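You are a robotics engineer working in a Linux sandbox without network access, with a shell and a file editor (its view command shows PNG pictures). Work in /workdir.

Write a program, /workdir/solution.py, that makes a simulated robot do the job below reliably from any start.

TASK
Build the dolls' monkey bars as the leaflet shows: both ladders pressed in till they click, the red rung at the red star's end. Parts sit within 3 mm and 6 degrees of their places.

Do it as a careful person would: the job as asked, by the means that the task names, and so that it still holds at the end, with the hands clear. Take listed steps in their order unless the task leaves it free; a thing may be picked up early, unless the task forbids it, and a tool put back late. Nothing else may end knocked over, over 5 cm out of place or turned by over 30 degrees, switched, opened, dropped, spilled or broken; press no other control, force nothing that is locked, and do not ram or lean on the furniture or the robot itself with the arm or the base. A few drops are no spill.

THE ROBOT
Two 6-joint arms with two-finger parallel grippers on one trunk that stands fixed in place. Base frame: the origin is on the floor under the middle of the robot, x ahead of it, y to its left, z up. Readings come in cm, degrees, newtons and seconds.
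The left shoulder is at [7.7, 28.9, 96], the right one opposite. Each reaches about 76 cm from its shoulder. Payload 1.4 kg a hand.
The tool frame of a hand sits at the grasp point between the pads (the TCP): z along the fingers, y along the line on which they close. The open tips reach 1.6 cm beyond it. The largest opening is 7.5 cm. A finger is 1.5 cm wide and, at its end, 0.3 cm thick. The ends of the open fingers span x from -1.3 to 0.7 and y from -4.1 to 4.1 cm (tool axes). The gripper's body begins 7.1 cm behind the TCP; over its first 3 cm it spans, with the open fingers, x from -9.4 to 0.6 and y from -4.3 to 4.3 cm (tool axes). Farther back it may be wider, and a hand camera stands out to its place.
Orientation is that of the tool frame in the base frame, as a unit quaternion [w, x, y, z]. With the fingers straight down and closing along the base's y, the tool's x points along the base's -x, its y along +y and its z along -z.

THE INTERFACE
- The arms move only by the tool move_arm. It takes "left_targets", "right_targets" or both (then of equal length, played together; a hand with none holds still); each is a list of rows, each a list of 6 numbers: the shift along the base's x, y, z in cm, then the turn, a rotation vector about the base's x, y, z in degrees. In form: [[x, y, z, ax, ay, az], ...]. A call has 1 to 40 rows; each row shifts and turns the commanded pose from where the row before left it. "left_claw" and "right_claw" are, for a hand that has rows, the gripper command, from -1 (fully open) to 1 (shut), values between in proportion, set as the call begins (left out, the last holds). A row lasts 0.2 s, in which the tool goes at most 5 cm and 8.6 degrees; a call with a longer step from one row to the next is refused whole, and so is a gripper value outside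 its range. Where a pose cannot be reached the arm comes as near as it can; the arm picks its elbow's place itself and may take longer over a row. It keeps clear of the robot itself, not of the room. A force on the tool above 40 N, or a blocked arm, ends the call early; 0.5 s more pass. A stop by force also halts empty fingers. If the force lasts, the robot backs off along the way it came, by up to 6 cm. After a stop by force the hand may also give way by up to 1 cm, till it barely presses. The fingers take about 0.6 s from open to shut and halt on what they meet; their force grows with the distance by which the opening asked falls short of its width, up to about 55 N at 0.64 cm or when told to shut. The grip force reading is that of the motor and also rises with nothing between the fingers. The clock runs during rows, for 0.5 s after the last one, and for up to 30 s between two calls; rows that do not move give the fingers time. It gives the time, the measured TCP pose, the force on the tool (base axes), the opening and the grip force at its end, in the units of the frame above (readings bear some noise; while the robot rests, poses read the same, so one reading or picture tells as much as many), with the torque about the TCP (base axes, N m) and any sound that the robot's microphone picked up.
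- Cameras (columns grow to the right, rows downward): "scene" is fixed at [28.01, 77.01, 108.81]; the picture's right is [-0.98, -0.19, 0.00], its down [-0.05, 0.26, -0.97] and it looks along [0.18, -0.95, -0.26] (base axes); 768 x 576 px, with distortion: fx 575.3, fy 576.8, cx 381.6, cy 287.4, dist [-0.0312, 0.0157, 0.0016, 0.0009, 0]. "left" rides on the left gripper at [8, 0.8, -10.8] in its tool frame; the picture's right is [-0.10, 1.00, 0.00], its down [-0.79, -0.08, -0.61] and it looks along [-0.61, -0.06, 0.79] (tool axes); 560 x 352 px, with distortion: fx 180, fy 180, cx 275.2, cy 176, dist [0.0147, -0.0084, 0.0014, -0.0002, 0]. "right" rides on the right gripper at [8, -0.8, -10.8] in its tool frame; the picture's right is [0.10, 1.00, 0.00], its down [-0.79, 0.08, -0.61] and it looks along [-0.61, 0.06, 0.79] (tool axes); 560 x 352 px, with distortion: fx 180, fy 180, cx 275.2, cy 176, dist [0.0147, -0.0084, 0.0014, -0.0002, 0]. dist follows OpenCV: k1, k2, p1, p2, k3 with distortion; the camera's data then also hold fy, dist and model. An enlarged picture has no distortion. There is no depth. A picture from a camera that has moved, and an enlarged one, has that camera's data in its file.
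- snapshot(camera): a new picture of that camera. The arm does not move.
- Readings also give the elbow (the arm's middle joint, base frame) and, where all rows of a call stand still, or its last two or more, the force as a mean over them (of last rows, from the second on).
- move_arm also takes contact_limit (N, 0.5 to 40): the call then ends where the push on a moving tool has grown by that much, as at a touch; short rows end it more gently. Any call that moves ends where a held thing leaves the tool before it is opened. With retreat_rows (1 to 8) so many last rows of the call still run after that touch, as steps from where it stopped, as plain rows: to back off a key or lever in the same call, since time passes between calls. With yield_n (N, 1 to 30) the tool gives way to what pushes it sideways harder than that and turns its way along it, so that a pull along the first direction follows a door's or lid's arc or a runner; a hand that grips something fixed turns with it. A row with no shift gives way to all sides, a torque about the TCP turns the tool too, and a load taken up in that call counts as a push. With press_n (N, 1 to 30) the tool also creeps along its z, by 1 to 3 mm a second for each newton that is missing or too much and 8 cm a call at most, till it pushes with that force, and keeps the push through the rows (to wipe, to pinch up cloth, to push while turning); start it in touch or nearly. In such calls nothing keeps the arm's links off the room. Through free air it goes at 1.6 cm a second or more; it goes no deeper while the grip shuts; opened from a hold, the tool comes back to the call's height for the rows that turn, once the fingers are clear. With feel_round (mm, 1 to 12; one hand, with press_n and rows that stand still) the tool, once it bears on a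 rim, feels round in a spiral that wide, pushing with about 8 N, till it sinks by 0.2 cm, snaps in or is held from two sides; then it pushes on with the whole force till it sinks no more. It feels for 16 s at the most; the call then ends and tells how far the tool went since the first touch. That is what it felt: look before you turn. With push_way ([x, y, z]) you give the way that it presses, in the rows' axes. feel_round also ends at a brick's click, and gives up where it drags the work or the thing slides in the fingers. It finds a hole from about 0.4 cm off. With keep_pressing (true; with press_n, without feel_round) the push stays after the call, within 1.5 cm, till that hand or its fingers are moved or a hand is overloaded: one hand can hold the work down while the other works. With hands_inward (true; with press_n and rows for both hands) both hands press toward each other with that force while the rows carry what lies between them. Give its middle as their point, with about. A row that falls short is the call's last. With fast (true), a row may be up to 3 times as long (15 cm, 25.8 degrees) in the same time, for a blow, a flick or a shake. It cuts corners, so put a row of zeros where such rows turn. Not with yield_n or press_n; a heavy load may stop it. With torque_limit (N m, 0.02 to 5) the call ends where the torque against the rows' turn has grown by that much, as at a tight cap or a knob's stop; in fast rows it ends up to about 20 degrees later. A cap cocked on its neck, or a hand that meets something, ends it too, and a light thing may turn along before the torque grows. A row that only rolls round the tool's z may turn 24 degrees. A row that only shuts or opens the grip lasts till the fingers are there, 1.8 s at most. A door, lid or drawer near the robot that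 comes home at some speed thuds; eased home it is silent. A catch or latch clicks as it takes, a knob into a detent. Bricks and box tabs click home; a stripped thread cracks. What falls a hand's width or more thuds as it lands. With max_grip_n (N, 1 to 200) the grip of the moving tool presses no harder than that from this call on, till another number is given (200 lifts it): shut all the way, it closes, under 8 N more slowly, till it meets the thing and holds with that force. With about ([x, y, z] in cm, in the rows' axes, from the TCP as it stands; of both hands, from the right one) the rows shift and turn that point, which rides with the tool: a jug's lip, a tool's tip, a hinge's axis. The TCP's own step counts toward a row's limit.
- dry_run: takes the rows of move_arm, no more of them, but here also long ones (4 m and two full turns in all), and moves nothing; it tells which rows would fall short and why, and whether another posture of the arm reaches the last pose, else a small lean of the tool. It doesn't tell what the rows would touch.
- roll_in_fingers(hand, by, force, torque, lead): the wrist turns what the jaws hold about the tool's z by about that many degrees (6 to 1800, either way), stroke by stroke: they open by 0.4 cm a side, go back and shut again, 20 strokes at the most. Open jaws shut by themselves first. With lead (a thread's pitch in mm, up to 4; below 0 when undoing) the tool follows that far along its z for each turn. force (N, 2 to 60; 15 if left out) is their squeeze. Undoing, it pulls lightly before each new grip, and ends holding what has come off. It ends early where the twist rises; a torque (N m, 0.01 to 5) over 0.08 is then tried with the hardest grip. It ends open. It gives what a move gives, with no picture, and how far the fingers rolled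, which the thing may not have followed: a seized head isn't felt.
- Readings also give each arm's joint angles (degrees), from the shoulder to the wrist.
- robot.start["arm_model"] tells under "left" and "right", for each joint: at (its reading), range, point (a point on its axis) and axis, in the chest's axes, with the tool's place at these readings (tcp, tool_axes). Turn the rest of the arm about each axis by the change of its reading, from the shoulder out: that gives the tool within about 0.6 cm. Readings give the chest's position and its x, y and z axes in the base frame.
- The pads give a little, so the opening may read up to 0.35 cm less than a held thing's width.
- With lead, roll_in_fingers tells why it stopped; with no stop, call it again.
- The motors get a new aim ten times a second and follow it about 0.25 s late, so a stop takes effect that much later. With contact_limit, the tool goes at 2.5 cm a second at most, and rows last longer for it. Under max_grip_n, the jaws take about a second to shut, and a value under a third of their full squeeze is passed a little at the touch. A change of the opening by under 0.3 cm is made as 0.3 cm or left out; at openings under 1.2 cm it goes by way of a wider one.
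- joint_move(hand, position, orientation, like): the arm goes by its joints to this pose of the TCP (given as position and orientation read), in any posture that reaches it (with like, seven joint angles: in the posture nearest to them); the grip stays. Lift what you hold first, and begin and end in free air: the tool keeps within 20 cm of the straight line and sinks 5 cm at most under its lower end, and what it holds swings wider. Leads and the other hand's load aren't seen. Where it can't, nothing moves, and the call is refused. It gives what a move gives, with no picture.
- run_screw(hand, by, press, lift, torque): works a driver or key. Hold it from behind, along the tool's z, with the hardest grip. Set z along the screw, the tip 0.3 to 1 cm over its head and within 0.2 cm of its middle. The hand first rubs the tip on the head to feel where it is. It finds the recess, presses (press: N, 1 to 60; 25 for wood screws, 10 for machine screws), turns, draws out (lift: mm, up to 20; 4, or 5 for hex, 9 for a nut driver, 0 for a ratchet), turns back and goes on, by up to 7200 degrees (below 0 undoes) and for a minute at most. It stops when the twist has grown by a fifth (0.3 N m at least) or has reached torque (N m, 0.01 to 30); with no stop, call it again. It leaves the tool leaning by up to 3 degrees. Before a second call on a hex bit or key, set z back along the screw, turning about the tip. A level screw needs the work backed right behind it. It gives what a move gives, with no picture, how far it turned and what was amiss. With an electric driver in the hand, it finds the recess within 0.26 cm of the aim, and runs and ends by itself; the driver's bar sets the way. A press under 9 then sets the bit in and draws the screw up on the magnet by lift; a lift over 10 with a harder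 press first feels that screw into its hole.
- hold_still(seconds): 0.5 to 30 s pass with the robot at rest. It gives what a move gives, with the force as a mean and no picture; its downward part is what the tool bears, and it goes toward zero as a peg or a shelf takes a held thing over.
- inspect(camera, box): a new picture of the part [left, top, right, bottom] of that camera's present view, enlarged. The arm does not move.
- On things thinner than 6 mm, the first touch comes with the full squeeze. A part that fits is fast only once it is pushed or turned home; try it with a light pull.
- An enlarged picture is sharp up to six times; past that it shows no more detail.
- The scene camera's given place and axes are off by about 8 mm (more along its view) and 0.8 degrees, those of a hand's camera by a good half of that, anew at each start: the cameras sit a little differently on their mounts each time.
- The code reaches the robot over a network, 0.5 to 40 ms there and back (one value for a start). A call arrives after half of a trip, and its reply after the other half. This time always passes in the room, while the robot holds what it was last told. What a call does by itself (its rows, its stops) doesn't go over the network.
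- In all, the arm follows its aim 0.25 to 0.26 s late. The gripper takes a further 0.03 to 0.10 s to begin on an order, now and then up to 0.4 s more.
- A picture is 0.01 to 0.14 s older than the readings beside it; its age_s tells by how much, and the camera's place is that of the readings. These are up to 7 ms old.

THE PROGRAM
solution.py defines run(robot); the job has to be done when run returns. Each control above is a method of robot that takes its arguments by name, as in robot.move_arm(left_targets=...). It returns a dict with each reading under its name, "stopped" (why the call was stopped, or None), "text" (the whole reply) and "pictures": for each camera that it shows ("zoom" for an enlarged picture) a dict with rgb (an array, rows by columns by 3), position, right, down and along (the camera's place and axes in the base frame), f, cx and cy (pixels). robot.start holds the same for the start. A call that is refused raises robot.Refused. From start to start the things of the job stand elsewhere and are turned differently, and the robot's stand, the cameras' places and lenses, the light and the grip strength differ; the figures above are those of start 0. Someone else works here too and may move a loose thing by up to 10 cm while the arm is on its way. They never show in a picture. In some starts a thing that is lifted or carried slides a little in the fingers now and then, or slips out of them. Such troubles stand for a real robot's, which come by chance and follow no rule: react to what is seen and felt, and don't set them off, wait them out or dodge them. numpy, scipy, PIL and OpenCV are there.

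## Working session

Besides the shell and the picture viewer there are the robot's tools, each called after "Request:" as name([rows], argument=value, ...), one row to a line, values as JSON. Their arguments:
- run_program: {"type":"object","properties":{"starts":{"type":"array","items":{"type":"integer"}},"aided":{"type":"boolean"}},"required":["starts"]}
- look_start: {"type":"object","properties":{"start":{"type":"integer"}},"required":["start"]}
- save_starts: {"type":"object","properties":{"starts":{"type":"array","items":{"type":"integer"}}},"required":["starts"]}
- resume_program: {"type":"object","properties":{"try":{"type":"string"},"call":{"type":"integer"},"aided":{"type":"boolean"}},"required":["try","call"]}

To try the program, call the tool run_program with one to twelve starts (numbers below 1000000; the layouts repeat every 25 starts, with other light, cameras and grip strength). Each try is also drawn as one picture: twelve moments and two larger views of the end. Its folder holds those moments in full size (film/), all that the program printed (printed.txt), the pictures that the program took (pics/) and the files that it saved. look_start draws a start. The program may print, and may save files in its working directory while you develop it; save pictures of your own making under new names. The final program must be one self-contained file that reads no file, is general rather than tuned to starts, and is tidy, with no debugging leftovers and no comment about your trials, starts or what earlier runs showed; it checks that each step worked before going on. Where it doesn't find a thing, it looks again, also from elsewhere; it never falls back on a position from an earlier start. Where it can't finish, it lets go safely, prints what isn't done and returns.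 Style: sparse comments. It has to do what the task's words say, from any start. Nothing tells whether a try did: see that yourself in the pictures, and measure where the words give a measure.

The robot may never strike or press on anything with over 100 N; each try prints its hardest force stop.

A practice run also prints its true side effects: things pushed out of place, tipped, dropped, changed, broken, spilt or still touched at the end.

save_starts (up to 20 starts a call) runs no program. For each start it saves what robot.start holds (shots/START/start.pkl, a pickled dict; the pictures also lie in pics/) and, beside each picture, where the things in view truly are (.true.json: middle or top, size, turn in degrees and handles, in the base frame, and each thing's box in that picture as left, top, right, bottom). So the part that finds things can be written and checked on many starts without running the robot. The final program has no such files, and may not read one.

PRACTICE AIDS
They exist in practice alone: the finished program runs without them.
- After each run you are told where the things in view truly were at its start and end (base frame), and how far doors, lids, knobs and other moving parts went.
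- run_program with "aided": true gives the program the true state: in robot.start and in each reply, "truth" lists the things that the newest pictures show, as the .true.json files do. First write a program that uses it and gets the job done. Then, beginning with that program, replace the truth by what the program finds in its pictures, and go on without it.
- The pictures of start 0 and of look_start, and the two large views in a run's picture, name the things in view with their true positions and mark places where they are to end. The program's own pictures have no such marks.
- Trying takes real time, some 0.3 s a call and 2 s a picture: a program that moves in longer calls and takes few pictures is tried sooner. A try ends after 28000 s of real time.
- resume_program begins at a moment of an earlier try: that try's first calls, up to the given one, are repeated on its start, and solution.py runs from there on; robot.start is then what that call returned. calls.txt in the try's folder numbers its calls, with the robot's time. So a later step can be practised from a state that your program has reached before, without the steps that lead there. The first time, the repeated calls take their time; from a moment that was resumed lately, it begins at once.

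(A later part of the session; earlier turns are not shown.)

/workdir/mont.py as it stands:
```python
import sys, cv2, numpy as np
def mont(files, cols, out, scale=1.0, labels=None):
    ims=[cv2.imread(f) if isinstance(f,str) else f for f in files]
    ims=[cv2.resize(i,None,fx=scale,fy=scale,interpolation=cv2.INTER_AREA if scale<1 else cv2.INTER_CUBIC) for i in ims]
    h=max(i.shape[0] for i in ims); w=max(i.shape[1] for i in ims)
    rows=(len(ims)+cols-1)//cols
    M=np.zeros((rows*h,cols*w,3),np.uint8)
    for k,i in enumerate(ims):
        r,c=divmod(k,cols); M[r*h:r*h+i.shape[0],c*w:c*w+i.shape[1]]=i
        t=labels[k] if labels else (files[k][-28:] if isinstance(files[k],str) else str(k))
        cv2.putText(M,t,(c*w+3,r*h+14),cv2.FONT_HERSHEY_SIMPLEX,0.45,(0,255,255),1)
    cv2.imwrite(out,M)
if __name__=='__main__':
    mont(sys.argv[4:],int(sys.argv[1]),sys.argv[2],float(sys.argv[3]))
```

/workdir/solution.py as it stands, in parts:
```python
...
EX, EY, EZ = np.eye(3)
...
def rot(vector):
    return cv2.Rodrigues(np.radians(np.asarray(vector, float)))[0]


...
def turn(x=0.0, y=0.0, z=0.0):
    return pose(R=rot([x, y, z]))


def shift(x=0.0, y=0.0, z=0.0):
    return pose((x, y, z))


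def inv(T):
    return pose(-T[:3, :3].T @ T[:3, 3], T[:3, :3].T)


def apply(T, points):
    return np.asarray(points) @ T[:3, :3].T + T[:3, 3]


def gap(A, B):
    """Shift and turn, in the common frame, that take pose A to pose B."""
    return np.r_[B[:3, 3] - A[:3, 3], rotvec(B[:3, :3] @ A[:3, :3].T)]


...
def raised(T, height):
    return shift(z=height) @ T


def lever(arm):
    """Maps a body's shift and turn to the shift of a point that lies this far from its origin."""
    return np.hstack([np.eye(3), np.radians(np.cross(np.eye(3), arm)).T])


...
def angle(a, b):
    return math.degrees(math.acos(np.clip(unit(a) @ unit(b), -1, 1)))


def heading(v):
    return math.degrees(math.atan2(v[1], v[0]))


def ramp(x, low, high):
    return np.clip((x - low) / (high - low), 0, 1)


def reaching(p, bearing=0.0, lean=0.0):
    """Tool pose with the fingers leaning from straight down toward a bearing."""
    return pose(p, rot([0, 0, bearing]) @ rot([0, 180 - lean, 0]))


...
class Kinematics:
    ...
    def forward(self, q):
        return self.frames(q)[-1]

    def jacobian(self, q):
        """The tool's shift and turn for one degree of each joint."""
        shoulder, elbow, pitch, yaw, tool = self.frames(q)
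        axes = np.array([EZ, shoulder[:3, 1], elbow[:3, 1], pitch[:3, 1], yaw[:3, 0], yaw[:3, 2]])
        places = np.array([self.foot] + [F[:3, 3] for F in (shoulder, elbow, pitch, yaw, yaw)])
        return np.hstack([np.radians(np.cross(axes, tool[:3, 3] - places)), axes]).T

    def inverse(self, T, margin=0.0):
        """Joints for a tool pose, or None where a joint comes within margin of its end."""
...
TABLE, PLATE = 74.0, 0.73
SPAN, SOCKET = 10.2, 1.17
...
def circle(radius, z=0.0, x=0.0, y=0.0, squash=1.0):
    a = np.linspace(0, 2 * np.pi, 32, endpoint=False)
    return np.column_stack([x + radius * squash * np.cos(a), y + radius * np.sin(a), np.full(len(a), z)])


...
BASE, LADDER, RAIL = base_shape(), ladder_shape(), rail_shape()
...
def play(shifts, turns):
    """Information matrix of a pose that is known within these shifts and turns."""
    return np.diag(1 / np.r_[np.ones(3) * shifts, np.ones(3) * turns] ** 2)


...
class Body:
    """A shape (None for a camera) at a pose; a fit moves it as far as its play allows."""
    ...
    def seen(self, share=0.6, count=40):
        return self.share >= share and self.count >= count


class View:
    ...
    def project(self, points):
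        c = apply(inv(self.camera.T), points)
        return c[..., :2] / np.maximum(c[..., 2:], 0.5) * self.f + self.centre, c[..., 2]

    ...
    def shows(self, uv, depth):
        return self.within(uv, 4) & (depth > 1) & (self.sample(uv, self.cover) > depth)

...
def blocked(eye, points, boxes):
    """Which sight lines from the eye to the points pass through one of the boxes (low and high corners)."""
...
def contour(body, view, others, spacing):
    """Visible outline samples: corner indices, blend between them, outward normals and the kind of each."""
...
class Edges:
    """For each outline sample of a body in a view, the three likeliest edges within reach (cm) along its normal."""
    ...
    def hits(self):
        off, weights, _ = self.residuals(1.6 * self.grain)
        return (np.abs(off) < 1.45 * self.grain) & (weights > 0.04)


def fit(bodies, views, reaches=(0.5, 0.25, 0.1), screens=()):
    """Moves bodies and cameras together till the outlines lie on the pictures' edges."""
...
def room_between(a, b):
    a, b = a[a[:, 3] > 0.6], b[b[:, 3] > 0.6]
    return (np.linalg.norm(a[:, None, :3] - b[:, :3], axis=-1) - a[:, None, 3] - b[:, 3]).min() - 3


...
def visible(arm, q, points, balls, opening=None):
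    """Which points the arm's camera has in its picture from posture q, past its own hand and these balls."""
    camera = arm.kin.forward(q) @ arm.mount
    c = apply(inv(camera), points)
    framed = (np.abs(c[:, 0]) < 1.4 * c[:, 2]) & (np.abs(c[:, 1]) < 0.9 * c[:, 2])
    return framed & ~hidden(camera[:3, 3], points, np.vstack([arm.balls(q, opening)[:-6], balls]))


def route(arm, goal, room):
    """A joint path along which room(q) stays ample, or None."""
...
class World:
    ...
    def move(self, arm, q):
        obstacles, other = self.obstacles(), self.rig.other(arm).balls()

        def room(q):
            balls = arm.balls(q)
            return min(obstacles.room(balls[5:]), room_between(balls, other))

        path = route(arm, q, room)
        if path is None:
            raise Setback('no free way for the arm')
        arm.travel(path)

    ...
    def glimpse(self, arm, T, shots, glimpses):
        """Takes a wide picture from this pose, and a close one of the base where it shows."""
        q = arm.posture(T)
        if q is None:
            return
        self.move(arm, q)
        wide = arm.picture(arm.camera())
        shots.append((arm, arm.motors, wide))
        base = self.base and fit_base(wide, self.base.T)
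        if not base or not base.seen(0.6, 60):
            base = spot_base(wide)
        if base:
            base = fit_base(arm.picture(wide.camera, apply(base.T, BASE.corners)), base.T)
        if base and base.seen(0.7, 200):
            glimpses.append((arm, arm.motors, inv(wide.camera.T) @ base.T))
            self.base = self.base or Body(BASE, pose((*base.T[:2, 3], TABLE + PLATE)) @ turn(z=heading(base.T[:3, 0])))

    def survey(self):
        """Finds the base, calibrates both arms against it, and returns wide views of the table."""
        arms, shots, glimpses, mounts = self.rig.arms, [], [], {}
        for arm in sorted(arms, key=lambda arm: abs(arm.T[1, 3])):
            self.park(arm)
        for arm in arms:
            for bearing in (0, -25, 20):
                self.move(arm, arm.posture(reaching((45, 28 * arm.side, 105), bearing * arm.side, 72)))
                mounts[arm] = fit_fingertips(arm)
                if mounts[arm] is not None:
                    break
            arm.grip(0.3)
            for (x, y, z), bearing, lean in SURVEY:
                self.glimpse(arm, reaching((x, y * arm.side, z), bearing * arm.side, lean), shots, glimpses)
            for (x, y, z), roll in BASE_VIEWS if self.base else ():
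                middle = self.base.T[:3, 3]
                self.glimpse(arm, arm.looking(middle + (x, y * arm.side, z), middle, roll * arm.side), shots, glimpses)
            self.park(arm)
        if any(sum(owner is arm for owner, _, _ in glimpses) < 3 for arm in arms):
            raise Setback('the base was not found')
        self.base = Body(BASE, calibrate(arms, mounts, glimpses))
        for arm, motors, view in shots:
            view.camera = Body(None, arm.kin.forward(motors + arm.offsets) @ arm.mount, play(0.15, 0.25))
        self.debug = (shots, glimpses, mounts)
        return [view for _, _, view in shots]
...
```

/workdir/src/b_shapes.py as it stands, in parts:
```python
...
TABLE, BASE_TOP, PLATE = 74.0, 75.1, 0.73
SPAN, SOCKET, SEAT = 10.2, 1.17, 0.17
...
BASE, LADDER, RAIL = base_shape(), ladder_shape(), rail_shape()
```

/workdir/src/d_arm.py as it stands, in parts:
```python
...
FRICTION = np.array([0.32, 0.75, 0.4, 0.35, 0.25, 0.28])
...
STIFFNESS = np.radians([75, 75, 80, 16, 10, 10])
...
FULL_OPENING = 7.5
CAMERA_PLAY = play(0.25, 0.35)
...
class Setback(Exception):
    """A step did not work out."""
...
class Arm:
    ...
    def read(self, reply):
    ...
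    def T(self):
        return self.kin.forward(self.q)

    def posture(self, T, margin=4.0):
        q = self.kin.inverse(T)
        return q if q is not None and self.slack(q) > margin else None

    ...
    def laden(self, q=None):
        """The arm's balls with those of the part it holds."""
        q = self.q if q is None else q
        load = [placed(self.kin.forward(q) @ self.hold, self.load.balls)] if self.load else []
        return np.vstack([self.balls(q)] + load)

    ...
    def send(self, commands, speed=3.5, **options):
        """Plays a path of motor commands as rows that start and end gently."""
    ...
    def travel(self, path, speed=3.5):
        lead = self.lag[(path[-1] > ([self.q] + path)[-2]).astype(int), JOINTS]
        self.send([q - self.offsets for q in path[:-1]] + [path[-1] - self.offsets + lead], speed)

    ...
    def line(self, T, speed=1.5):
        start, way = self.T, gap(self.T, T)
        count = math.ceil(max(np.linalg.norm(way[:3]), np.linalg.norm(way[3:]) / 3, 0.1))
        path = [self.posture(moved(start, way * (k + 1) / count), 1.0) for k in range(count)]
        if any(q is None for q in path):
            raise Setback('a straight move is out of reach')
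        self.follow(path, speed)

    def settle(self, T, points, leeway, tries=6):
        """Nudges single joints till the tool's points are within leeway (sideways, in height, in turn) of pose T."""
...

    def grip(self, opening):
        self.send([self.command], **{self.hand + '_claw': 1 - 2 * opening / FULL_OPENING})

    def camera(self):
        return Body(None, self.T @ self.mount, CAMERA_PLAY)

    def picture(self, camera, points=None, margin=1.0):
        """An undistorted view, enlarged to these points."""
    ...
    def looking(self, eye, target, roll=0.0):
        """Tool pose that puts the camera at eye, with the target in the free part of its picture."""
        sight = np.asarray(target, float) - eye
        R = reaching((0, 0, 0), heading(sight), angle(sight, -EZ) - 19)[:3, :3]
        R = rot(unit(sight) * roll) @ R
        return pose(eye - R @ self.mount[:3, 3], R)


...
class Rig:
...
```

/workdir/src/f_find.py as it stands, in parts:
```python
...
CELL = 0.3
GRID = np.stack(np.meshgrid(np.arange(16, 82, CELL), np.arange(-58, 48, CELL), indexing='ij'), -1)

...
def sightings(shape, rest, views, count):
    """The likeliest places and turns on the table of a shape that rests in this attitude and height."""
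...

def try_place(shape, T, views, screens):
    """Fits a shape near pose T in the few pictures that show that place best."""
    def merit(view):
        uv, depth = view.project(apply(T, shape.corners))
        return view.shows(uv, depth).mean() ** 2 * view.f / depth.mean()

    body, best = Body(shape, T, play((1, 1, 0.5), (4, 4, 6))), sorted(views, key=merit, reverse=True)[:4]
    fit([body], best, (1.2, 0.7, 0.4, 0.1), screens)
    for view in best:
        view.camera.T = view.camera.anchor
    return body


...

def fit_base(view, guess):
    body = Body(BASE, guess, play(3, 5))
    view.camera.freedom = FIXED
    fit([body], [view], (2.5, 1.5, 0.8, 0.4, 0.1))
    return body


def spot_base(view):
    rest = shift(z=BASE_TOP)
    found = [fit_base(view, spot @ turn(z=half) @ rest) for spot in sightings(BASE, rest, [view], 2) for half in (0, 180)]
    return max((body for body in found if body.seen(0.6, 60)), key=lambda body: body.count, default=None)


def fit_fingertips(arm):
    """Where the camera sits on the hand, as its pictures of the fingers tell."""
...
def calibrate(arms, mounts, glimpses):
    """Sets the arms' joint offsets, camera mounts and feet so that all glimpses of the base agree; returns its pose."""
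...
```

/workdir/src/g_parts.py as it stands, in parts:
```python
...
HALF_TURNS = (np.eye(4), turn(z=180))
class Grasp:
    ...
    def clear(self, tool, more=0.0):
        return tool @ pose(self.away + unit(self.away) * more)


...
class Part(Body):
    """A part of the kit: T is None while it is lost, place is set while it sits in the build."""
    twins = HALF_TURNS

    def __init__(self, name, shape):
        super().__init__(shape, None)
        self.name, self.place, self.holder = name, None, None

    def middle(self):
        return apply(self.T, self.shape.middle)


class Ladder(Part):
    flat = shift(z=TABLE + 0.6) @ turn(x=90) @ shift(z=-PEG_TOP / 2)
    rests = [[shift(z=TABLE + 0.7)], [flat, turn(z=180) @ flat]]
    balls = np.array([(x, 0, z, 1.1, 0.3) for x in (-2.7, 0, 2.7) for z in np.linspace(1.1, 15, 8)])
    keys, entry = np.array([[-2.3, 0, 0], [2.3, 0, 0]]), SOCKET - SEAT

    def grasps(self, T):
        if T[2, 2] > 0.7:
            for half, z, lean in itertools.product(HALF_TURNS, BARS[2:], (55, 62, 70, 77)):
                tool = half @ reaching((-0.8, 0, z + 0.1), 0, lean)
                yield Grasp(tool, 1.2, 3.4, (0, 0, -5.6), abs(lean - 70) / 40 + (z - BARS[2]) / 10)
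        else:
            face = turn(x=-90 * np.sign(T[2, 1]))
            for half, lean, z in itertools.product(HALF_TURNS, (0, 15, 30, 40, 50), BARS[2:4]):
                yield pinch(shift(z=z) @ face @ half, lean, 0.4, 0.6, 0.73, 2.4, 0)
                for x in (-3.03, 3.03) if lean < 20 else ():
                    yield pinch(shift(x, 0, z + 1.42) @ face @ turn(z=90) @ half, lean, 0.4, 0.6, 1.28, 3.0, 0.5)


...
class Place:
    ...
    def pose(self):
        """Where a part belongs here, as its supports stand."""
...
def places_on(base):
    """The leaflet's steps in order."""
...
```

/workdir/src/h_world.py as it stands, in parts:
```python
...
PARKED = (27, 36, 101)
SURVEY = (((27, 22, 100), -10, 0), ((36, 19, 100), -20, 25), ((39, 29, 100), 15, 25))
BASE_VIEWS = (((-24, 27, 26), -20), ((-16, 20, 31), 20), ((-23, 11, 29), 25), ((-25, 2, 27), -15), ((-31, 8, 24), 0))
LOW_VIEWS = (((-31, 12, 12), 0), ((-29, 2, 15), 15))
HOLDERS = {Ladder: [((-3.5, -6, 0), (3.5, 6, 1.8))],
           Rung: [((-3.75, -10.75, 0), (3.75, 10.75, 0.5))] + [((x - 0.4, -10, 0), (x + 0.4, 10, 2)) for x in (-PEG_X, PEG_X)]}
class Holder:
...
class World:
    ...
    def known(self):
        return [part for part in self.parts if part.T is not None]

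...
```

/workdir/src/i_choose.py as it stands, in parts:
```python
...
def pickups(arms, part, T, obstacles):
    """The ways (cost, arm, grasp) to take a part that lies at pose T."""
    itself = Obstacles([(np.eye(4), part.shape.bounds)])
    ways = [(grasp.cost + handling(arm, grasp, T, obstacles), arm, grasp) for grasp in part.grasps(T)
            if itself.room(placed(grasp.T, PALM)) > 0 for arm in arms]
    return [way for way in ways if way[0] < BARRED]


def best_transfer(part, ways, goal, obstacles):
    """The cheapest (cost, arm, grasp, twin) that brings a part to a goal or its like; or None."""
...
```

```bash
cd /workdir && python3 - <<'EOF'
s=open('src/f_find.py').read()
a=s.index('def try_place');b=s.index('def fit_base')
s=s[:a]+'''def try_place(shape, T, views, screens):
    body = Body(shape, T, play((1, 1, 0.4), (4, 4, 6)))
    for view in views:
        view.camera.T = view.camera.anchor
    fit([body], views, (1.2, 0.7, 0.4, 0.1), screens)
    return body


'''+s[b:]
s=s.replace("np.arange(16, 82, CELL), np.arange(-58, 48, CELL)","np.arange(18, 82, CELL), np.arange(-58, 48, CELL)")
open('src/f_find.py','w').write(s)

s=open('src/d_arm.py').read()
s=s.replace('''    def grip(self, opening):
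        self.send([self.command], **{self.hand + '_claw': 1 - 2 * opening / FULL_OPENING})
''','''    def push(self, T, point, force, trim):
        """Loads the joints' springs so that a point of the tool, held at pose T, bears down with this force."""
        q = self.kin.inverse(T)
        J = self.kin.jacobian(q)
        torque = np.degrees(lever(T[:3, :3] @ point) @ J).T @ (-force * EZ) / 100
        self.send([q - self.offsets + torque / STIFFNESS + FRICTION * np.tanh(torque / 0.2) + np.linalg.solve(J, trim)], 1.5)

    def grip(self, opening):
        self.send([self.command], **{self.hand + '_claw': 1 - 2 * opening / FULL_OPENING})
''')
open('src/d_arm.py','w').write(s)
EOF
cat >> src/h_world.py <<'EOF'

    def room(self, arm):
        """A test of how much room a posture leaves this arm and its load."""
        obstacles, other = self.obstacles([arm.load]), self.rig.other(arm).laden()

        def room(q):
            balls = arm.laden(q)
            return min(obstacles.room(balls[5:]), room_between(balls, other))

        return room

    def move(self, arm, q, first=True):
        """Takes an arm to a posture; with the right of way, the other arm makes room if it has to."""
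        other = self.rig.other(arm)
        if q is None:
            raise Setback('a pose is out of reach')
        path = route(arm, q, self.room(arm)) if room_between(arm.laden(q), other.laden()) > (3 if first else 0) else None
        if path is None and first:
            self.park(other)
            path = route(arm, q, self.room(arm))
        if path is None:
            raise Setback('no free way for the arm')
        arm.travel(path)

    def park(self, arm):
        self.move(arm, arm.posture(reaching(np.multiply(PARKED, (1, arm.side, 1)), 0, 10)), False)

    def glimpse(self, arm, T, shots, glimpses):
        """Takes a wide picture from this pose, and a close one of the base where it shows."""
        q = arm.posture(T)
        if q is None or self.room(arm)(q) < 0:
            return
        self.move(arm, q)
        wide = arm.picture(arm.camera())
        shots.append((arm, arm.motors, wide))
        base = self.base and fit_base(wide, self.base.T)
        if not base or not base.seen(0.6, 60):
            base = spot_base(wide)
        if base:
            base = fit_base(arm.picture(wide.camera, apply(base.T, BASE.corners)), base.T)
        if base and base.seen(0.7, 200):
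            glimpses.append((arm, arm.motors, inv(wide.camera.T) @ base.T))
            self.base = self.base or Body(BASE, shift(*base.T[:2, 3], BASE_TOP) @ turn(z=heading(base.T[:3, 0])))

    def circle_base(self, arm, eyes, shots, glimpses):
        for (x, y, z), roll in eyes if self.base else ():
            middle = self.base.T[:3, 3]
            self.glimpse(arm, arm.looking(middle + (x, y * arm.side, z), middle, roll * arm.side), shots, glimpses)

    def survey(self):
        """Finds the base, calibrates both arms against it, and finds the parts."""
        arms, shots, glimpses, mounts = self.rig.arms, [], [], {}
        for arm in sorted(arms, key=lambda arm: abs(arm.T[1, 3])):
            self.park(arm)
        for arm in arms:
            for bearing in (0, -25, 20):
                self.move(arm, arm.posture(reaching((45, 28 * arm.side, 105), bearing * arm.side, 72)))
                mounts[arm] = fit_fingertips(arm)
                if mounts[arm] is not None:
                    break
            arm.grip(0.3)
            for (x, y, z), bearing, lean in SURVEY:
                self.glimpse(arm, reaching((x, y * arm.side, z), bearing * arm.side, lean), shots, glimpses)
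            self.circle_base(arm, BASE_VIEWS, shots, glimpses)
            self.park(arm)
        if any(sum(owner is arm for owner, _, _ in glimpses) < 3 for arm in arms):
            raise Setback('the base was not found')
        self.base = Body(BASE, calibrate(arms, mounts, glimpses))
        for arm, motors, view in shots:
            view.camera = Body(None, arm.kin.forward(motors + arm.offsets) @ arm.mount, CAMERA_PLAY)
        self.find([view for _, _, view in shots])
        self.note_fixtures()
        for arm in arms:
            self.circle_base(arm, LOW_VIEWS, shots, glimpses)
            self.park(arm)
        self.base = Body(BASE, calibrate(arms, mounts, glimpses))
        self.places = places_on(self.base)

    def note_fixtures(self):
        """The holders stand under their parts, and the leaflet behind the base and all that lies there."""
        for kind in HOLDERS:
            held = [part for part in self.known() if type(part) is kind and abs(part.T[2, 3] - kind.rests[0][0][2, 3]) < 0.6]
            if held:
                self.holders.append(Holder(held))
        x, y = self.base.T[:2, 3]
        corners = np.vstack([[x + 5.5, y, 0]] + [apply(part.T, part.shape.corners) for part in self.known()])
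        self.leaflet = shift(corners[np.abs(corners[:, 1] - y + 8) < 24, 0].max() + 1.5, y, TABLE) @ turn(y=20)

    def close_views(self, points):
        """Enlarged pictures of these points by the cameras that have them in view."""
        return [arm.picture(arm.camera(), points, 1.5) for arm in self.rig.arms
                if visible(arm, arm.q, points, self.rig.other(arm).balls()).mean() > 0.7]

    def locate(self, part, views):
        """Tries the likeliest spots of the wide views in enlarged pictures."""
        others = [self.base] + [other for other in self.known() if other is not part]
        alike = [other for other in others if other.shape is part.shape]
        for attitudes in part.rests:
            spots = [other.T @ shift(y=y) @ inv(attitudes[0]) for other in alike if other.place is None
                     for y in part.pitches if attitudes is part.rests[0]]
            best = None
            for spot in spots + sightings(part.shape, attitudes[0], views, 6):
                if any(np.linalg.norm(apply(spot @ attitudes[0], part.shape.middle) - other.middle()) < 1.3 for other in alike):
                    continue
                close = self.close_views(apply(spot @ attitudes[0], part.shape.corners))
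                for rest in attitudes if close else ():
                    body = try_place(part.shape, spot @ rest, close, others)
                    print('   try', part.name, body.T[:3, 3], round(heading(body.T[:3, 0])), round(angle(body.T[:3, 2], EZ)), len(close), round(body.share, 2), body.count)
                    fresh = all(np.linalg.norm(apply(body.T, part.shape.middle) - other.middle()) > 1.1 for other in alike)
                    if fresh and body.seen(best.share if best else 0.6, 60):
                        best = body
                    if best and best.share > 0.85:
                        break
                if best and best.share > 0.7:
                    break
            if best:
                part.T = best.T
                return

    def find(self, views=()):
        """Looks for the lost parts from one pair of lookouts after another."""
        views = list(views)
        for (x, y, z), bearing, lean in LOOKOUTS:
            for arm in self.rig.arms:
                self.move(arm, arm.posture(reaching((x, y * arm.side, z), bearing * arm.side, lean)))
            views += [arm.picture(arm.camera()) for arm in self.rig.arms]
            for part in self.parts:
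                if part.T is None:
                    self.locate(part, views)
            if len(self.known()) == len(self.parts):
                return

    def look(self, arm, parts, spots, both=False):
        """Fits parts in new pictures of some spots; returns the correction from the world to this arm's belief."""
        cameras, views = {}, []
        for viewer in (arm, self.rig.other(arm))[:1 + both]:
            cameras[viewer] = viewer.camera()
            views += [viewer.picture(cameras[viewer], points) for points in spots
                      if visible(viewer, viewer.q, points, self.rig.other(viewer).balls()).mean() > 0.3]
        for part in parts:
            if part is arm.load:
                part.T, part.freedom = arm.T @ arm.hold, play(0.5, 4)
            elif part is not self.base:
                part.freedom = play(0.12, 0.6) if part.place else play((0.7, 0.7, 0.3), (2, 2, 4))
            part.anchor = part.T
        fit(parts, views, (0.8, 0.4, 0.2, 0.1), [body for body in [self.base] + self.known() if body not in parts])
        self.views = views
        correction = cameras[arm].anchor @ inv(cameras[arm].T)
        if arm.load in parts and arm.load.seen():
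            arm.hold = inv(arm.T) @ correction @ arm.load.T
        return correction

    def watch(self, worker, points, postures):
        """Brings the other hand's camera to where it sees these points from the side."""
        arm, target = self.rig.other(worker), points.mean(0)
        busy = np.vstack([worker.balls(q) for q in postures])
        room, side = self.room(arm), target - (worker.T @ worker.mount)[:3, 3]
        screens = [body for body in self.known() if body is not worker.load]

        def merit(q):
            if q is None or room(q) < 1 or room_between(arm.balls(q), busy) < 3.5:
                return -BARRED
            eye, shown = (arm.kin.forward(q) @ arm.mount)[:3, 3], visible(arm, q, points, busy)
            for body in screens:
                shown &= ~blocked(apply(inv(body.T), eye), apply(inv(body.T), points), body.shape.boxes)
            return 2 * shown.mean() + ramp(angle(target - eye, side), 0, 70) - np.linalg.norm(target - eye) / 50

        options = [arm.posture(arm.looking(target + rot([0, 0, around * arm.side]) @ rot([0, -up, 0]) @ EX * far, target))
                   for around in (90, 105, 120, 140, 160) for up in (12, 24, 38) for far in (22, 29)]
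        best = max(options, key=merit)
        if merit(best) > max(merit(arm.q) + 0.2, -1):
            self.move(arm, best, False)
EOF
python3 - <<'EOF'
s=open('/workdir/src/h_world.py').read()
s=s.replace("LOW_VIEWS =","LOOKOUTS = (((34, 16, 101), -15, 20), ((38, 29, 100), 10, 25), ((26, 18, 100), -20, 0), ((50, 17, 106), -15, 30))\nLOW_VIEWS =")
open('/workdir/src/h_world.py','w').write(s)
s=open('/workdir/src/g_parts.py').read()
s=s.replace("    twins = HALF_TURNS\n","    twins, pitches = HALF_TURNS, ()\n")
s=s.replace("    keys, entry = np.array([[-2.3, 0, 0], [2.3, 0, 0]]), SOCKET - SEAT\n","    keys, entry, pitches = np.array([[-2.3, 0, 0], [2.3, 0, 0]]), SOCKET - SEAT, ()\n")
open('/workdir/src/g_parts.py','w').write(s)
EOF
cat > src/j_job.py <<'EOF'


# ---------------------------------------------------------------- the job

CUBE = np.array(list(itertools.product((-1, 1), repeat=3)))


class Job:
    def __init__(self, robot):
        self.rig = Rig(robot)
        self.world = World(self.rig)

    def choose(self, place):
        world, options = self.world, []
        for part in world.known():
            if part.name == place.name and part.place is None:
                obstacles = world.obstacles([part])
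                way = best_transfer(part, pickups(self.rig.arms, part, part.T, obstacles), place.pose(), obstacles)
                options += [(*way, part)] if way else []
        return min(options, key=lambda option: option[0], default=None)

    def pick(self, arm, part, grasp):
        world = self.world
        arm.grip(grasp.opening)
        world.move(arm, arm.posture(grasp.clear(part.T @ grasp.T, HOVER)))
        points = apply(inv(grasp.T), part.keys * 0 + grasp.T[:3, 3])
        for more in (0.0, 0.0):
            before = part.T
            correction = world.look(arm, [part], [apply(part.T, part.shape.corners)])
            self.log('pick look', arm, part, gap(before, part.T), correction)
            if not part.seen():
                part.T = None
                raise Setback(f'the {part.name} is not where it was')
            tool = correction @ part.T @ grasp.T
            arm.line(grasp.clear(tool))
            arm.settle(grasp.clear(tool), points, (0.08, 0.12, 1.0))
        arm.line(tool)
        arm.settle(tool, points, (0.12, 0.12, 1.5), 2)
        print('   at grasp', gap(tool, arm.T))
        arm.grip(0)
        print('   closed', arm.opening, gap(tool, arm.T))
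        if abs(arm.opening - grasp.width + 0.15) > 0.4:
            raise Setback(f'the fingers missed the {part.name}')
        arm.load, arm.hold = part, inv(grasp.T)
        start = arm.T
        for height in (1.2, LIFT):
            arm.line(raised(start, height))
        world.look(arm, [part], [apply(arm.T @ arm.hold, part.shape.corners)])
        self.log('lifted', arm, part, gap(inv(grasp.T), arm.hold), np.eye(4))

    def aim(self, arm, part, place, twin):
        """Looks at the held part and its place; returns the tool pose that seats it."""
        world = self.world
        carriers = [world.base] + [p.part for p in world.places if p.part and (p in place.supports or p.name == 'ladder')]
        goal = place.pose()
        spots = [apply(goal, key + CUBE * 2.5 + [0, 0, 2]) for key in part.keys] if isinstance(part, Rail) else []
        spots += [np.vstack([apply(goal, part.shape.corners), apply(arm.T @ arm.hold, part.shape.corners)])]
        before = arm.hold
        correction = world.look(arm, carriers + [part], spots, True)
        self.log('aim', arm, part, gap(before, arm.hold), correction)
        print('      carriers', [(round(c.share, 2), c.count) for c in carriers], 'off', gap(place.pose() @ twin, part.T))
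        return correction @ place.pose() @ twin @ inv(arm.hold)

    def place(self, arm, part, grasp, place, twin):
        world = self.world
        tool = place.pose() @ twin @ inv(arm.hold)
        world.move(arm, arm.posture(raised(tool, part.entry + HOVER)))
        ends = np.vstack([apply(place.pose(), part.keys + [0, 0, up]) for up in (part.entry, part.entry + 1.5)])
        world.watch(arm, ends, [arm.q, arm.kin.inverse(tool), arm.kin.inverse(grasp.clear(tool, HOVER))])
        for above in (1.0, 0.35, 0.35):
            tool = self.aim(arm, part, place, twin)
            points = apply(arm.hold, part.keys)
            if above > 0.5 or arm.T[2, 3] > tool[2, 3] + part.entry + 0.7:
                arm.line(raised(tool, part.entry + above))
            print('   settle', arm.settle(raised(tool, part.entry + above), points, (0.06, 0.15, 1.0)))
        for height in np.linspace(part.entry, 0, round(part.entry / 0.5) + 1)[1:]:
            arm.line(raised(tool, height))
            print('   down', height, gap(tool, arm.T), arm.force)
        tool = self.aim(arm, part, place, twin)
        if isinstance(part, Ladder):
            self.press(arm, tool)
            self.aim(arm, part, place, twin)
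        arm.load = None
        arm.grip(grasp.opening)
        part.place, place.part = place, part
        tool = arm.T
        arm.line(grasp.clear(tool))
        arm.line(grasp.clear(tool, HOVER))
        world.look(arm, [world.base] + [p.part for p in world.places if p.part], [apply(part.T, part.shape.corners)], True)
        self.log('placed', arm, part, gap(place.pose() @ twin, part.T), np.eye(4))

    def press(self, arm, tool):
        self.rig.clicked, trim = False, np.zeros(6)
        for force in (4, 8, 12, 16, 20, 24, 28, 32):
            arm.push(tool, arm.hold[:3, 3], force, trim)
            print('   press', force, gap(tool, arm.T), arm.force, self.rig.clicked, 'cmd', gap(arm.drive.forward(arm.encoders), arm.drive.forward(arm.command)))
            trim += 0.7 * gap(arm.T, tool) * [1, 1, 0, 1, 1, 1]
            if self.rig.clicked:
                break
        arm.send([arm.motors], 1.5)
        print('   relaxed', gap(tool, arm.T), arm.force)

    def log(self, *what):
        pass

    def build(self):
        self.world.survey()
        for place in self.world.places:
            _, arm, grasp, twin, part = self.choose(place)
            print('==', place.name, arm.hand, grasp.T[:3, 3], angle(grasp.T[:3, 2], -EZ))
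            self.pick(arm, part, grasp)
            self.place(arm, part, grasp, place, twin)
        for arm in self.rig.arms:
            self.world.park(arm)


def run(robot):
    Job(robot).build()
EOF
cat > exp/dev.py <<'EOF'


import pickle,time,traceback
np.set_printoptions(precision=2,suppress=True,linewidth=190)
def draw(view,bodies):
    im=np.ascontiguousarray((view.rgb[...,::-1]*255).astype('u1'))
    for b in bodies:
        s=contour(b,view,[o for o in bodies if o is not b],4.)
        if len(s)<3: continue
        e=Edges(b,view,s,.1);at=view.project(apply(b.T,e.local))[0]
        for a,h in zip(at,e.hits()): cv2.circle(im,tuple(np.round(a*8).astype(int)),6,(0,255,0) if h else (0,0,255),-1,cv2.LINE_AA,3)
    return im
N=[0]
def log(self,what,arm,part,d,corr):
    N[0]+=1;W=self.world;bodies=[W.base]+W.known()
    print(f'  {N[0]} {what} {part.name} s{part.share:.2f} n{part.count} d',d,'corr',gap(arm.T,corr@arm.T),'cams',[(round(v.camera.share,2),v.camera.count) for v in {v.camera:v for v in W.views}.values()])
    for k,v in enumerate(W.views): cv2.imwrite(f'look{N[0]:03d}_{k}.jpg',draw(v,bodies))
    pickle.dump(dict(views=[dict(pic=dict(rgb=(v.rgb*255).round().astype('u1'),f=v.f,cx=v.centre[0],cy=v.centre[1]),T=v.camera.T,anchor=v.camera.anchor,cover=v.cover.astype('f2')) for v in W.views],bodies=[(getattr(b,'name','base'),b.T) for b in bodies]),open(f'look{N[0]:03d}.pkl','wb'))
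Job.log=log
class Spy:
    def __init__(s,r): s.r,s.start=r,r.start
    def inspect(s,**k): return s.r.inspect(**k)
    def move_arm(s,**k):
        r=s.r.move_arm(**k)
        if r['stopped'] or 'ound' in r['text'] or 'click' in r['text']: print('   !!',r['stopped'],[l for l in r['text'].split('\n') if 'ound' in l or 'click' in l])
        return r
def run(robot):
    t=time.time();job=Job(Spy(robot))
    try: job.build()
    except Exception: print(traceback.format_exc()[-700:])
    print('time',time.time()-t)
    for p in job.world.known(): print(p.name,p.middle(),end=';')
EOF
cat > mk.sh <<'EOF'
#!/bin/bash
cd /workdir; cat src/[a-z]_*.py $@ > solution.py; python3 -m py_compile solution.py
EOF
chmod +x mk.sh; ./mk.sh exp/dev.py
```

```text
(no output)
```

Request:
run_program(starts=[0])

```text
start 0: the program ran to its end; ended at 151 s after 140 calls; force stops 0; side effects: mb ladder0 is still touched; picture: runs/015_start0/film.png
truly, at the start (base frame, cm): notched rail middle [35.9, 15.1, 74.9], turned -27.0 degrees; notched rail middle [29.8, -11.3, 74.9], turned -125.0 degrees; red rung middle [54.9, -34.9, 75.6], turned -100.0 degrees; orange rung middle [57.1, -22.0, 75.6], turned -100.0 degrees; yellow rung middle [54.1, -39.4, 75.6], turned -100.0 degrees; green rung middle [56.3, -26.3, 75.6], turned -100.0 degrees; blue rung middle [55.6, -30.7, 75.6], turned -100.0 degrees; end ladder middle [65.6, 28.4, 82.6], turned -120.0 degrees; end ladder middle [62.2, 22.5, 82.6], turned -120.0 degrees; ladder holder middle [63.9, 25.4, 74.9], turned -120.0 degrees; rung holder middle [55.6, -30.6, 75.0], turned -100.0 degrees
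truly, at the end (base frame, cm): notched rail middle [35.9, 15.1, 74.9], turned -27.0 degrees; notched rail middle [29.8, -11.3, 74.9], turned -125.0 degrees; red rung middle [54.9, -34.9, 75.6], turned -100.0 degrees; orange rung middle [57.1, -22.0, 75.6], turned -100.0 degrees; yellow rung middle [54.1, -39.4, 75.6], turned -100.0 degrees; green rung middle [56.3, -26.3, 75.6], turned -100.0 degrees; blue rung middle [55.6, -30.7, 75.6], turned -100.0 degrees; end ladder middle [56.8, -10.2, 83.2], turned -90.0 degrees; end ladder middle [62.2, 22.5, 82.6], turned -120.0 degrees; rung holder middle [55.6, -30.6, 75.0], turned -100.0 degrees; monkey bars leaflet middle [77.9, -10.6, 87.3], turned -104.0 degrees; ladder holder middle [63.9, 25.4, 74.9], turned -120.0 degrees
653735
  6 aim ladder s0.79 n309 d [-0.    0.    0.02 -0.08  0.02 -0.05] corr [ 0.04 -0.01  0.08 -0.14 -0.04  0.01] cams [(np.float64(0.86), 238), (np.float64(0.83), 336)]
      carriers [(np.float64(0.9), 265)] off [-0.14  0.09  1.14  0.48  0.33  0.11]
   settle 0.6439943052551064
   down 0.49999999999999994 [ 0.    0.04  0.58 -0.15 -0.03  0.08] [-2.   1.8  1.5]
   down 0.0 [ 0.05 -0.05  0.18 -0.16 -0.03  0.05] [-2.   3.9  0.2]
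  7 aim ladder s0.88 n320 d [ 0.01  0.01  0.01 -0.3   0.09 -0.22] corr [ 0.08  0.    0.09 -0.3  -0.03  0.07] cams [(np.float64(0.92), 275), (np.float64(0.85), 347)]
      carriers [(np.float64(0.89), 302)] off [ 0.03 -0.06  0.17 -0.09  0.05  0.35]
   press 4 [ 0.03  0.09 -0.07  0.16 -0.63  0.29] [-3.5  2.1  7.2] False cmd [-1.56  1.14 -4.59  4.35  5.85 -1.39]
   press 8 [-0.02  0.04 -0.22  0.33 -0.23  0.01] [-2.7  2.4  9.1] False cmd [-3.02  2.13 -7.78  7.45 10.14 -2.33]
   press 12 [-0.11 -0.01 -0.38  0.37 -0.18 -0.12] [-2.3  0.6 14.4] False cmd [ -4.55   3.35 -10.8   10.53  14.54  -3.08]
   press 16 [-0.15  0.1  -0.72  0.94  0.39  0.16] [-8.1  6.7 19.2] False cmd [ -6.22   4.59 -13.48  12.91  18.52  -4.01]
   press 20 [-0.43  0.02 -1.06  1.06  0.14 -0.26] [-6.4  5.2 22. ] False cmd [ -7.9    5.89 -16.02  15.37  22.91  -4.54]
   press 24 [-0.57  0.16 -1.86  1.76  0.57 -0.18] [-8.6  7.4 26.8] False cmd [ -9.5    7.34 -17.94  17.02  26.94  -4.77]
   !! stopped in row 6 (left hand): the arm was blocked; the commanded pose is now the measured one []

  File "solution.py", line 1384, in place
    self.press(arm, tool)
    ~~~~~~~~~~^^^^^^^^^^^
  File "solution.py", line 1398, in press
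    arm.push(tool, arm.hold[:3, 3], force, trim)
    ~~~~~~~~^^^^^^^^^^^^^^^^^^^^^^^^^^^^^^^^^^^^
  File "solution.py", line 682, in push
    self.send([q - self.offsets + torque / STIFFNESS + FRICTION * np.tanh(torque / 0.2) + np.linalg.solve(J, trim)], 1.5)
    ~~~~~~~~~^^^^^^^^^^^^^^^^^^^^^^^^^^^^^^^^^^^^^^^^^^^^^^^^^^^^^^^^^^^^^^^^^^^^^^^^^^^^^^^^^^^^^^^^^^^^^^^^^^^^^^^^^^^^
  File "solution.py", line 642, in send
    raise Setback(stopped)
<run_path>.Setback: stopped in row 6 (left hand): the arm was blocked; the commanded pose is now the measured one

time 128.88422179222107
ladder [ 57.19 -10.59  83.39];ladder [63.17 22.33 82.39];rail [36.21 14.75 74.9 ];rail [ 30.04 -11.42  74.89];red rung [ 54.87 -35.14  75.65];orange rung [ 57.17 -22.34  75.64];yellow rung [ 54.   -39.48  75.74];green rung [ 56.4  -26.64  75.65];blue rung [ 55.69 -30.98  75.58];
```

```bash
cd /workdir && cat runs/015_start0/printed.txt | sed 's/np.float64//g' | cut -c1-200 | head -60; ls runs/015_start0 | tr '\n' ' '
```

```text
   try ladder [66.64 28.23 74.43] 149 0 2 0.76 591
   try ladder [63.18 22.35 74.44] 150 0 2 0.79 575
   try rail [36.21 14.75 74.9 ] 152 0 1 0.98 421
   try rail [ 30.04 -11.42  74.89] 55 1 1 0.97 361
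   try red rung [ 54.87 -35.14  75.65] 170 1 2 0.89 200
   try orange rung [ 57.17 -22.34  75.64] 170 0 2 0.91 178
   try yellow rung [ 54.   -39.48  75.74] 170 1 2 0.92 224
   try green rung [ 56.4  -26.64  75.65] 170 0 2 0.88 177
   try blue rung [ 55.69 -30.98  75.58] 170 0 2 0.8 171
== ladder left [ 0.8 -0.   7.6] 70.00000000004171
  1 pick look ladder s0.80 n181 d [-0.34 -0.09  0.11  0.2  -0.44  0.28] corr [-0.05 -0.01  0.09 -0.03 -0.05 -0.02] cams [((0.8), 181)]
  2 pick look ladder s0.82 n188 d [ 0.04 -0.22  0.12 -0.13  0.34 -1.17] corr [ 0.   -0.03  0.1  -0.04 -0.03 -0.02] cams [((0.82), 188)]
   at grasp [ 0.11 -0.05  0.11  0.24 -0.5  -0.11]
   closed 1.1 [ 0.1  -0.06  0.08  0.39 -0.49 -0.15]
  3 lifted ladder s0.79 n95 d [ 0.38  0.03 -0.56  0.16 -0.13  0.19] corr [0. 0. 0. 0. 0. 0.] cams [((0.79), 95)]
  4 aim ladder s0.70 n216 d [-0.2  -0.11  0.44  0.2  -0.57 -0.57] corr [ 0.01 -0.1   0.06 -0.16 -0.11 -0.03] cams [((0.85), 141), ((0.74), 249)]
      carriers [((0.91), 174)] off [ 0.45 -0.09  3.95 -0.38 -0.31 -0.42]
   settle 0.6244139642951151
  5 aim ladder s0.79 n288 d [-0.01  0.03 -0.09 -0.22  0.21 -0.14] corr [-0.   -0.05  0.09 -0.18 -0.08  0.06] cams [((0.88), 208), ((0.8), 299)]
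      carriers [((0.89), 219)] off [-0.08 -0.01  1.95  0.33  0.66  0.34]
   settle 2.219233931653735
  6 aim ladder s0.79 n309 d [-0.    0.    0.02 -0.08  0.02 -0.05] corr [ 0.04 -0.01  0.08 -0.14 -0.04  0.01] cams [((0.86), 238), ((0.83), 336)]
      carriers [((0.9), 265)] off [-0.14  0.09  1.14  0.48  0.33  0.11]
   settle 0.6439943052551064
   down 0.49999999999999994 [ 0.    0.04  0.58 -0.15 -0.03  0.08] [-2.   1.8  1.5]
   down 0.0 [ 0.05 -0.05  0.18 -0.16 -0.03  0.05] [-2.   3.9  0.2]
  7 aim ladder s0.88 n320 d [ 0.01  0.01  0.01 -0.3   0.09 -0.22] corr [ 0.08  0.    0.09 -0.3  -0.03  0.07] cams [((0.92), 275), ((0.85), 347)]
      carriers [((0.89), 302)] off [ 0.03 -0.06  0.17 -0.09  0.05  0.35]
   press 4 [ 0.03  0.09 -0.07  0.16 -0.63  0.29] [-3.5  2.1  7.2] False cmd [-1.56  1.14 -4.59  4.35  5.85 -1.39]
   press 8 [-0.02  0.04 -0.22  0.33 -0.23  0.01] [-2.7  2.4  9.1] False cmd [-3.02  2.13 -7.78  7.45 10.14 -2.33]
   press 12 [-0.11 -0.01 -0.38  0.37 -0.18 -0.12] [-2.3  0.6 14.4] False cmd [ -4.55   3.35 -10.8   10.53  14.54  -3.08]
   press 16 [-0.15  0.1  -0.72  0.94  0.39  0.16] [-8.1  6.7 19.2] False cmd [ -6.22   4.59 -13.48  12.91  18.52  -4.01]
   press 20 [-0.43  0.02 -1.06  1.06  0.14 -0.26] [-6.4  5.2 22. ] False cmd [ -7.9    5.89 -16.02  15.37  22.91  -4.54]
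   press 24 [-0.57  0.16 -1.86  1.76  0.57 -0.18] [-8.6  7.4 26.8] False cmd [ -9.5    7.34 -17.94  17.02  26.94  -4.77]
   !! stopped in row 6 (left hand): the arm was blocked; the commanded pose is now the measured one []

  File "solution.py", line 1384, in place
    self.press(arm, tool)
    ~~~~~~~~~~^^^^^^^^^^^
  File "solution.py", line 1398, in press
    arm.push(tool, arm.hold[:3, 3], force, trim)
    ~~~~~~~~^^^^^^^^^^^^^^^^^^^^^^^^^^^^^^^^^^^^
  File "solution.py", line 682, in push
    self.send([q - self.offsets + torque / STIFFNESS + FRICTION * np.tanh(torque / 0.2) + np.linalg.solve(J, trim)], 1.5)
    ~~~~~~~~~^^^^^^^^^^^^^^^^^^^^^^^^^^^^^^^^^^^^^^^^^^^^^^^^^^^^^^^^^^^^^^^^^^^^^^^^^^^^^^^^^^^^^^^^^^^^^^^^^^^^^^^^^^^^
  File "solution.py", line 642, in send
    raise Setback(stopped)
<run_path>.Setback: stopped in row 6 (left hand): the arm was blocked; the commanded pose is now the measured one

time 128.88422179222107
ladder [ 57.19 -10.59  83.39];ladder [63.17 22.33 82.39];rail [36.21 14.75 74.9 ];rail [ 30.04 -11.42  74.89];red rung [ 54.87 -35.14  75.65];orange rung [ 57.17 -22.34  75.64];yellow rung [ 54.   -39
calls.txt film film.png look001.pkl look001_0.jpg look002.pkl look002_0.jpg look003.pkl look003_0.jpg look004.pkl look004_0.jpg look004_1.jpg look005.pkl look005_0.jpg look005_1.jpg look006.pkl look006_0.jpg look006_1.jpg look007.pkl look007_0.jpg look007_1.jpg pics printed.txt solution.py 
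```

View /workdir/runs/015_start0/film.png

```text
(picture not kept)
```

```bash
cd /workdir && tail -12 runs/015_start0/calls.txt | cut -c1-260; cd runs/015_start0; python3 ../../mont.py 3 ../../v/a.png 1 look001_0.jpg look002_0.jpg look003_0.jpg look004_0.jpg look004_1.jpg look007_0.jpg; python3 -c "
import cv2;print(cv2.imread('look001_0.jpg').shape)"
```

```text
129 135.3 s move_arm
130 136.6 s move_arm
131 137.5 s move_arm
132 137.5 s inspect
133 137.6 s inspect
134 139.8 s move_arm
135 141.5 s move_arm
136 143.2 s move_arm
137 145.0 s move_arm
138 146.7 s move_arm
139 148.4 s move_arm
140 150.6 s move_arm
(350, 560, 3)
```

View /workdir/v/a.png

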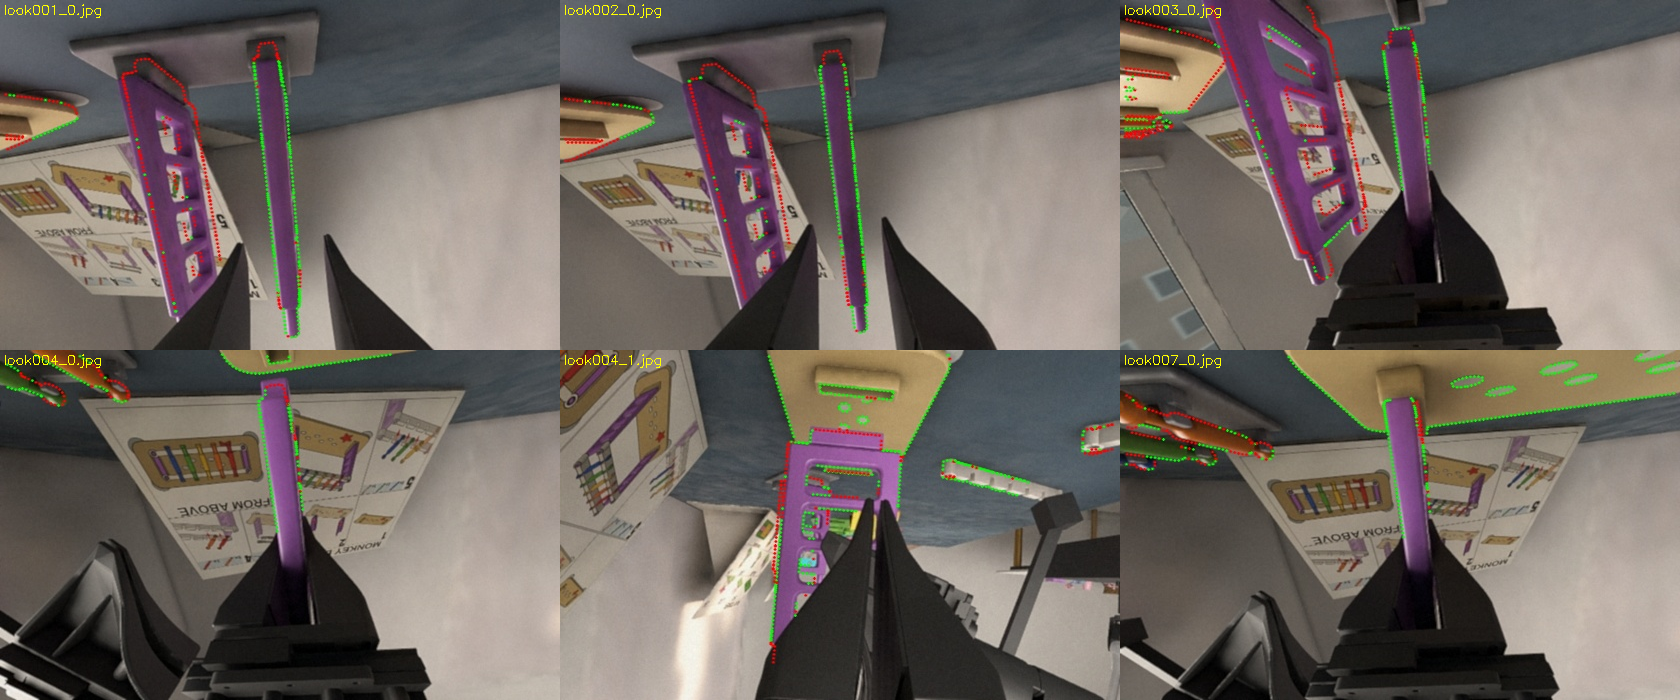

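```bash
cd /workdir && cat > exp/lad.py <<'EOF'

def build(self):
    W=self.world;W.survey();place=W.places[0]
    _,arm,grasp,twin,part=self.choose(place)
    self.pick(arm,part,grasp)
    o=self.rig.other(arm);W.move(arm,arm.posture(shift(47,0,83)@twin@grasp.T))
    part.T=arm.T@arm.hold;S=[]
    for eye,tz in (((3,-20,2),4),((3,-20,12),9),((3,-20,17),13),((-8,-20,8),7),((9,-18,8),7),((2,-22,-1),3)):
        e=np.array([47,0,83.])+eye;q=o.posture(o.looking(e,np.array([47,0,83.+tz])))
        if q is None: print('no',eye);continue
        try: W.move(o,q,False)
        except Setback as ex: print(ex,eye);continue
        cam=o.camera();P=LADDER.corners
        vs=[o.picture(cam,apply(part.T,P*[1,1,s]+[0,0,z])) for s,z in((1,0),(.3,-.5),(.3,11.5))]
        S.append([dict(pic=dict(rgb=(v.rgb*255).round().astype('u1'),f=v.f,cx=v.centre[0],cy=v.centre[1]),T=v.camera.T,cover=v.cover.astype('f2')) for v in vs])
    cam=arm.camera();vs=[arm.picture(cam,apply(part.T,P*[1,1,s]+[0,0,z])) for s,z in((1,0),(.3,-.5))]
    S.append([dict(pic=dict(rgb=(v.rgb*255).round().astype('u1'),f=v.f,cx=v.centre[0],cy=v.centre[1]),T=v.camera.T,cover=v.cover.astype('f2')) for v in vs])
    pickle.dump(dict(S=S,T=part.T,base=W.base.T),open('lad.pkl','wb'))
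    r=self.rig.robot.r.hold_still(seconds=.5);print(r.keys());print(r['text'])
Job.build=build
EOF
./mk.sh exp/dev.py exp/lad.py
```

```text
(no output)
```

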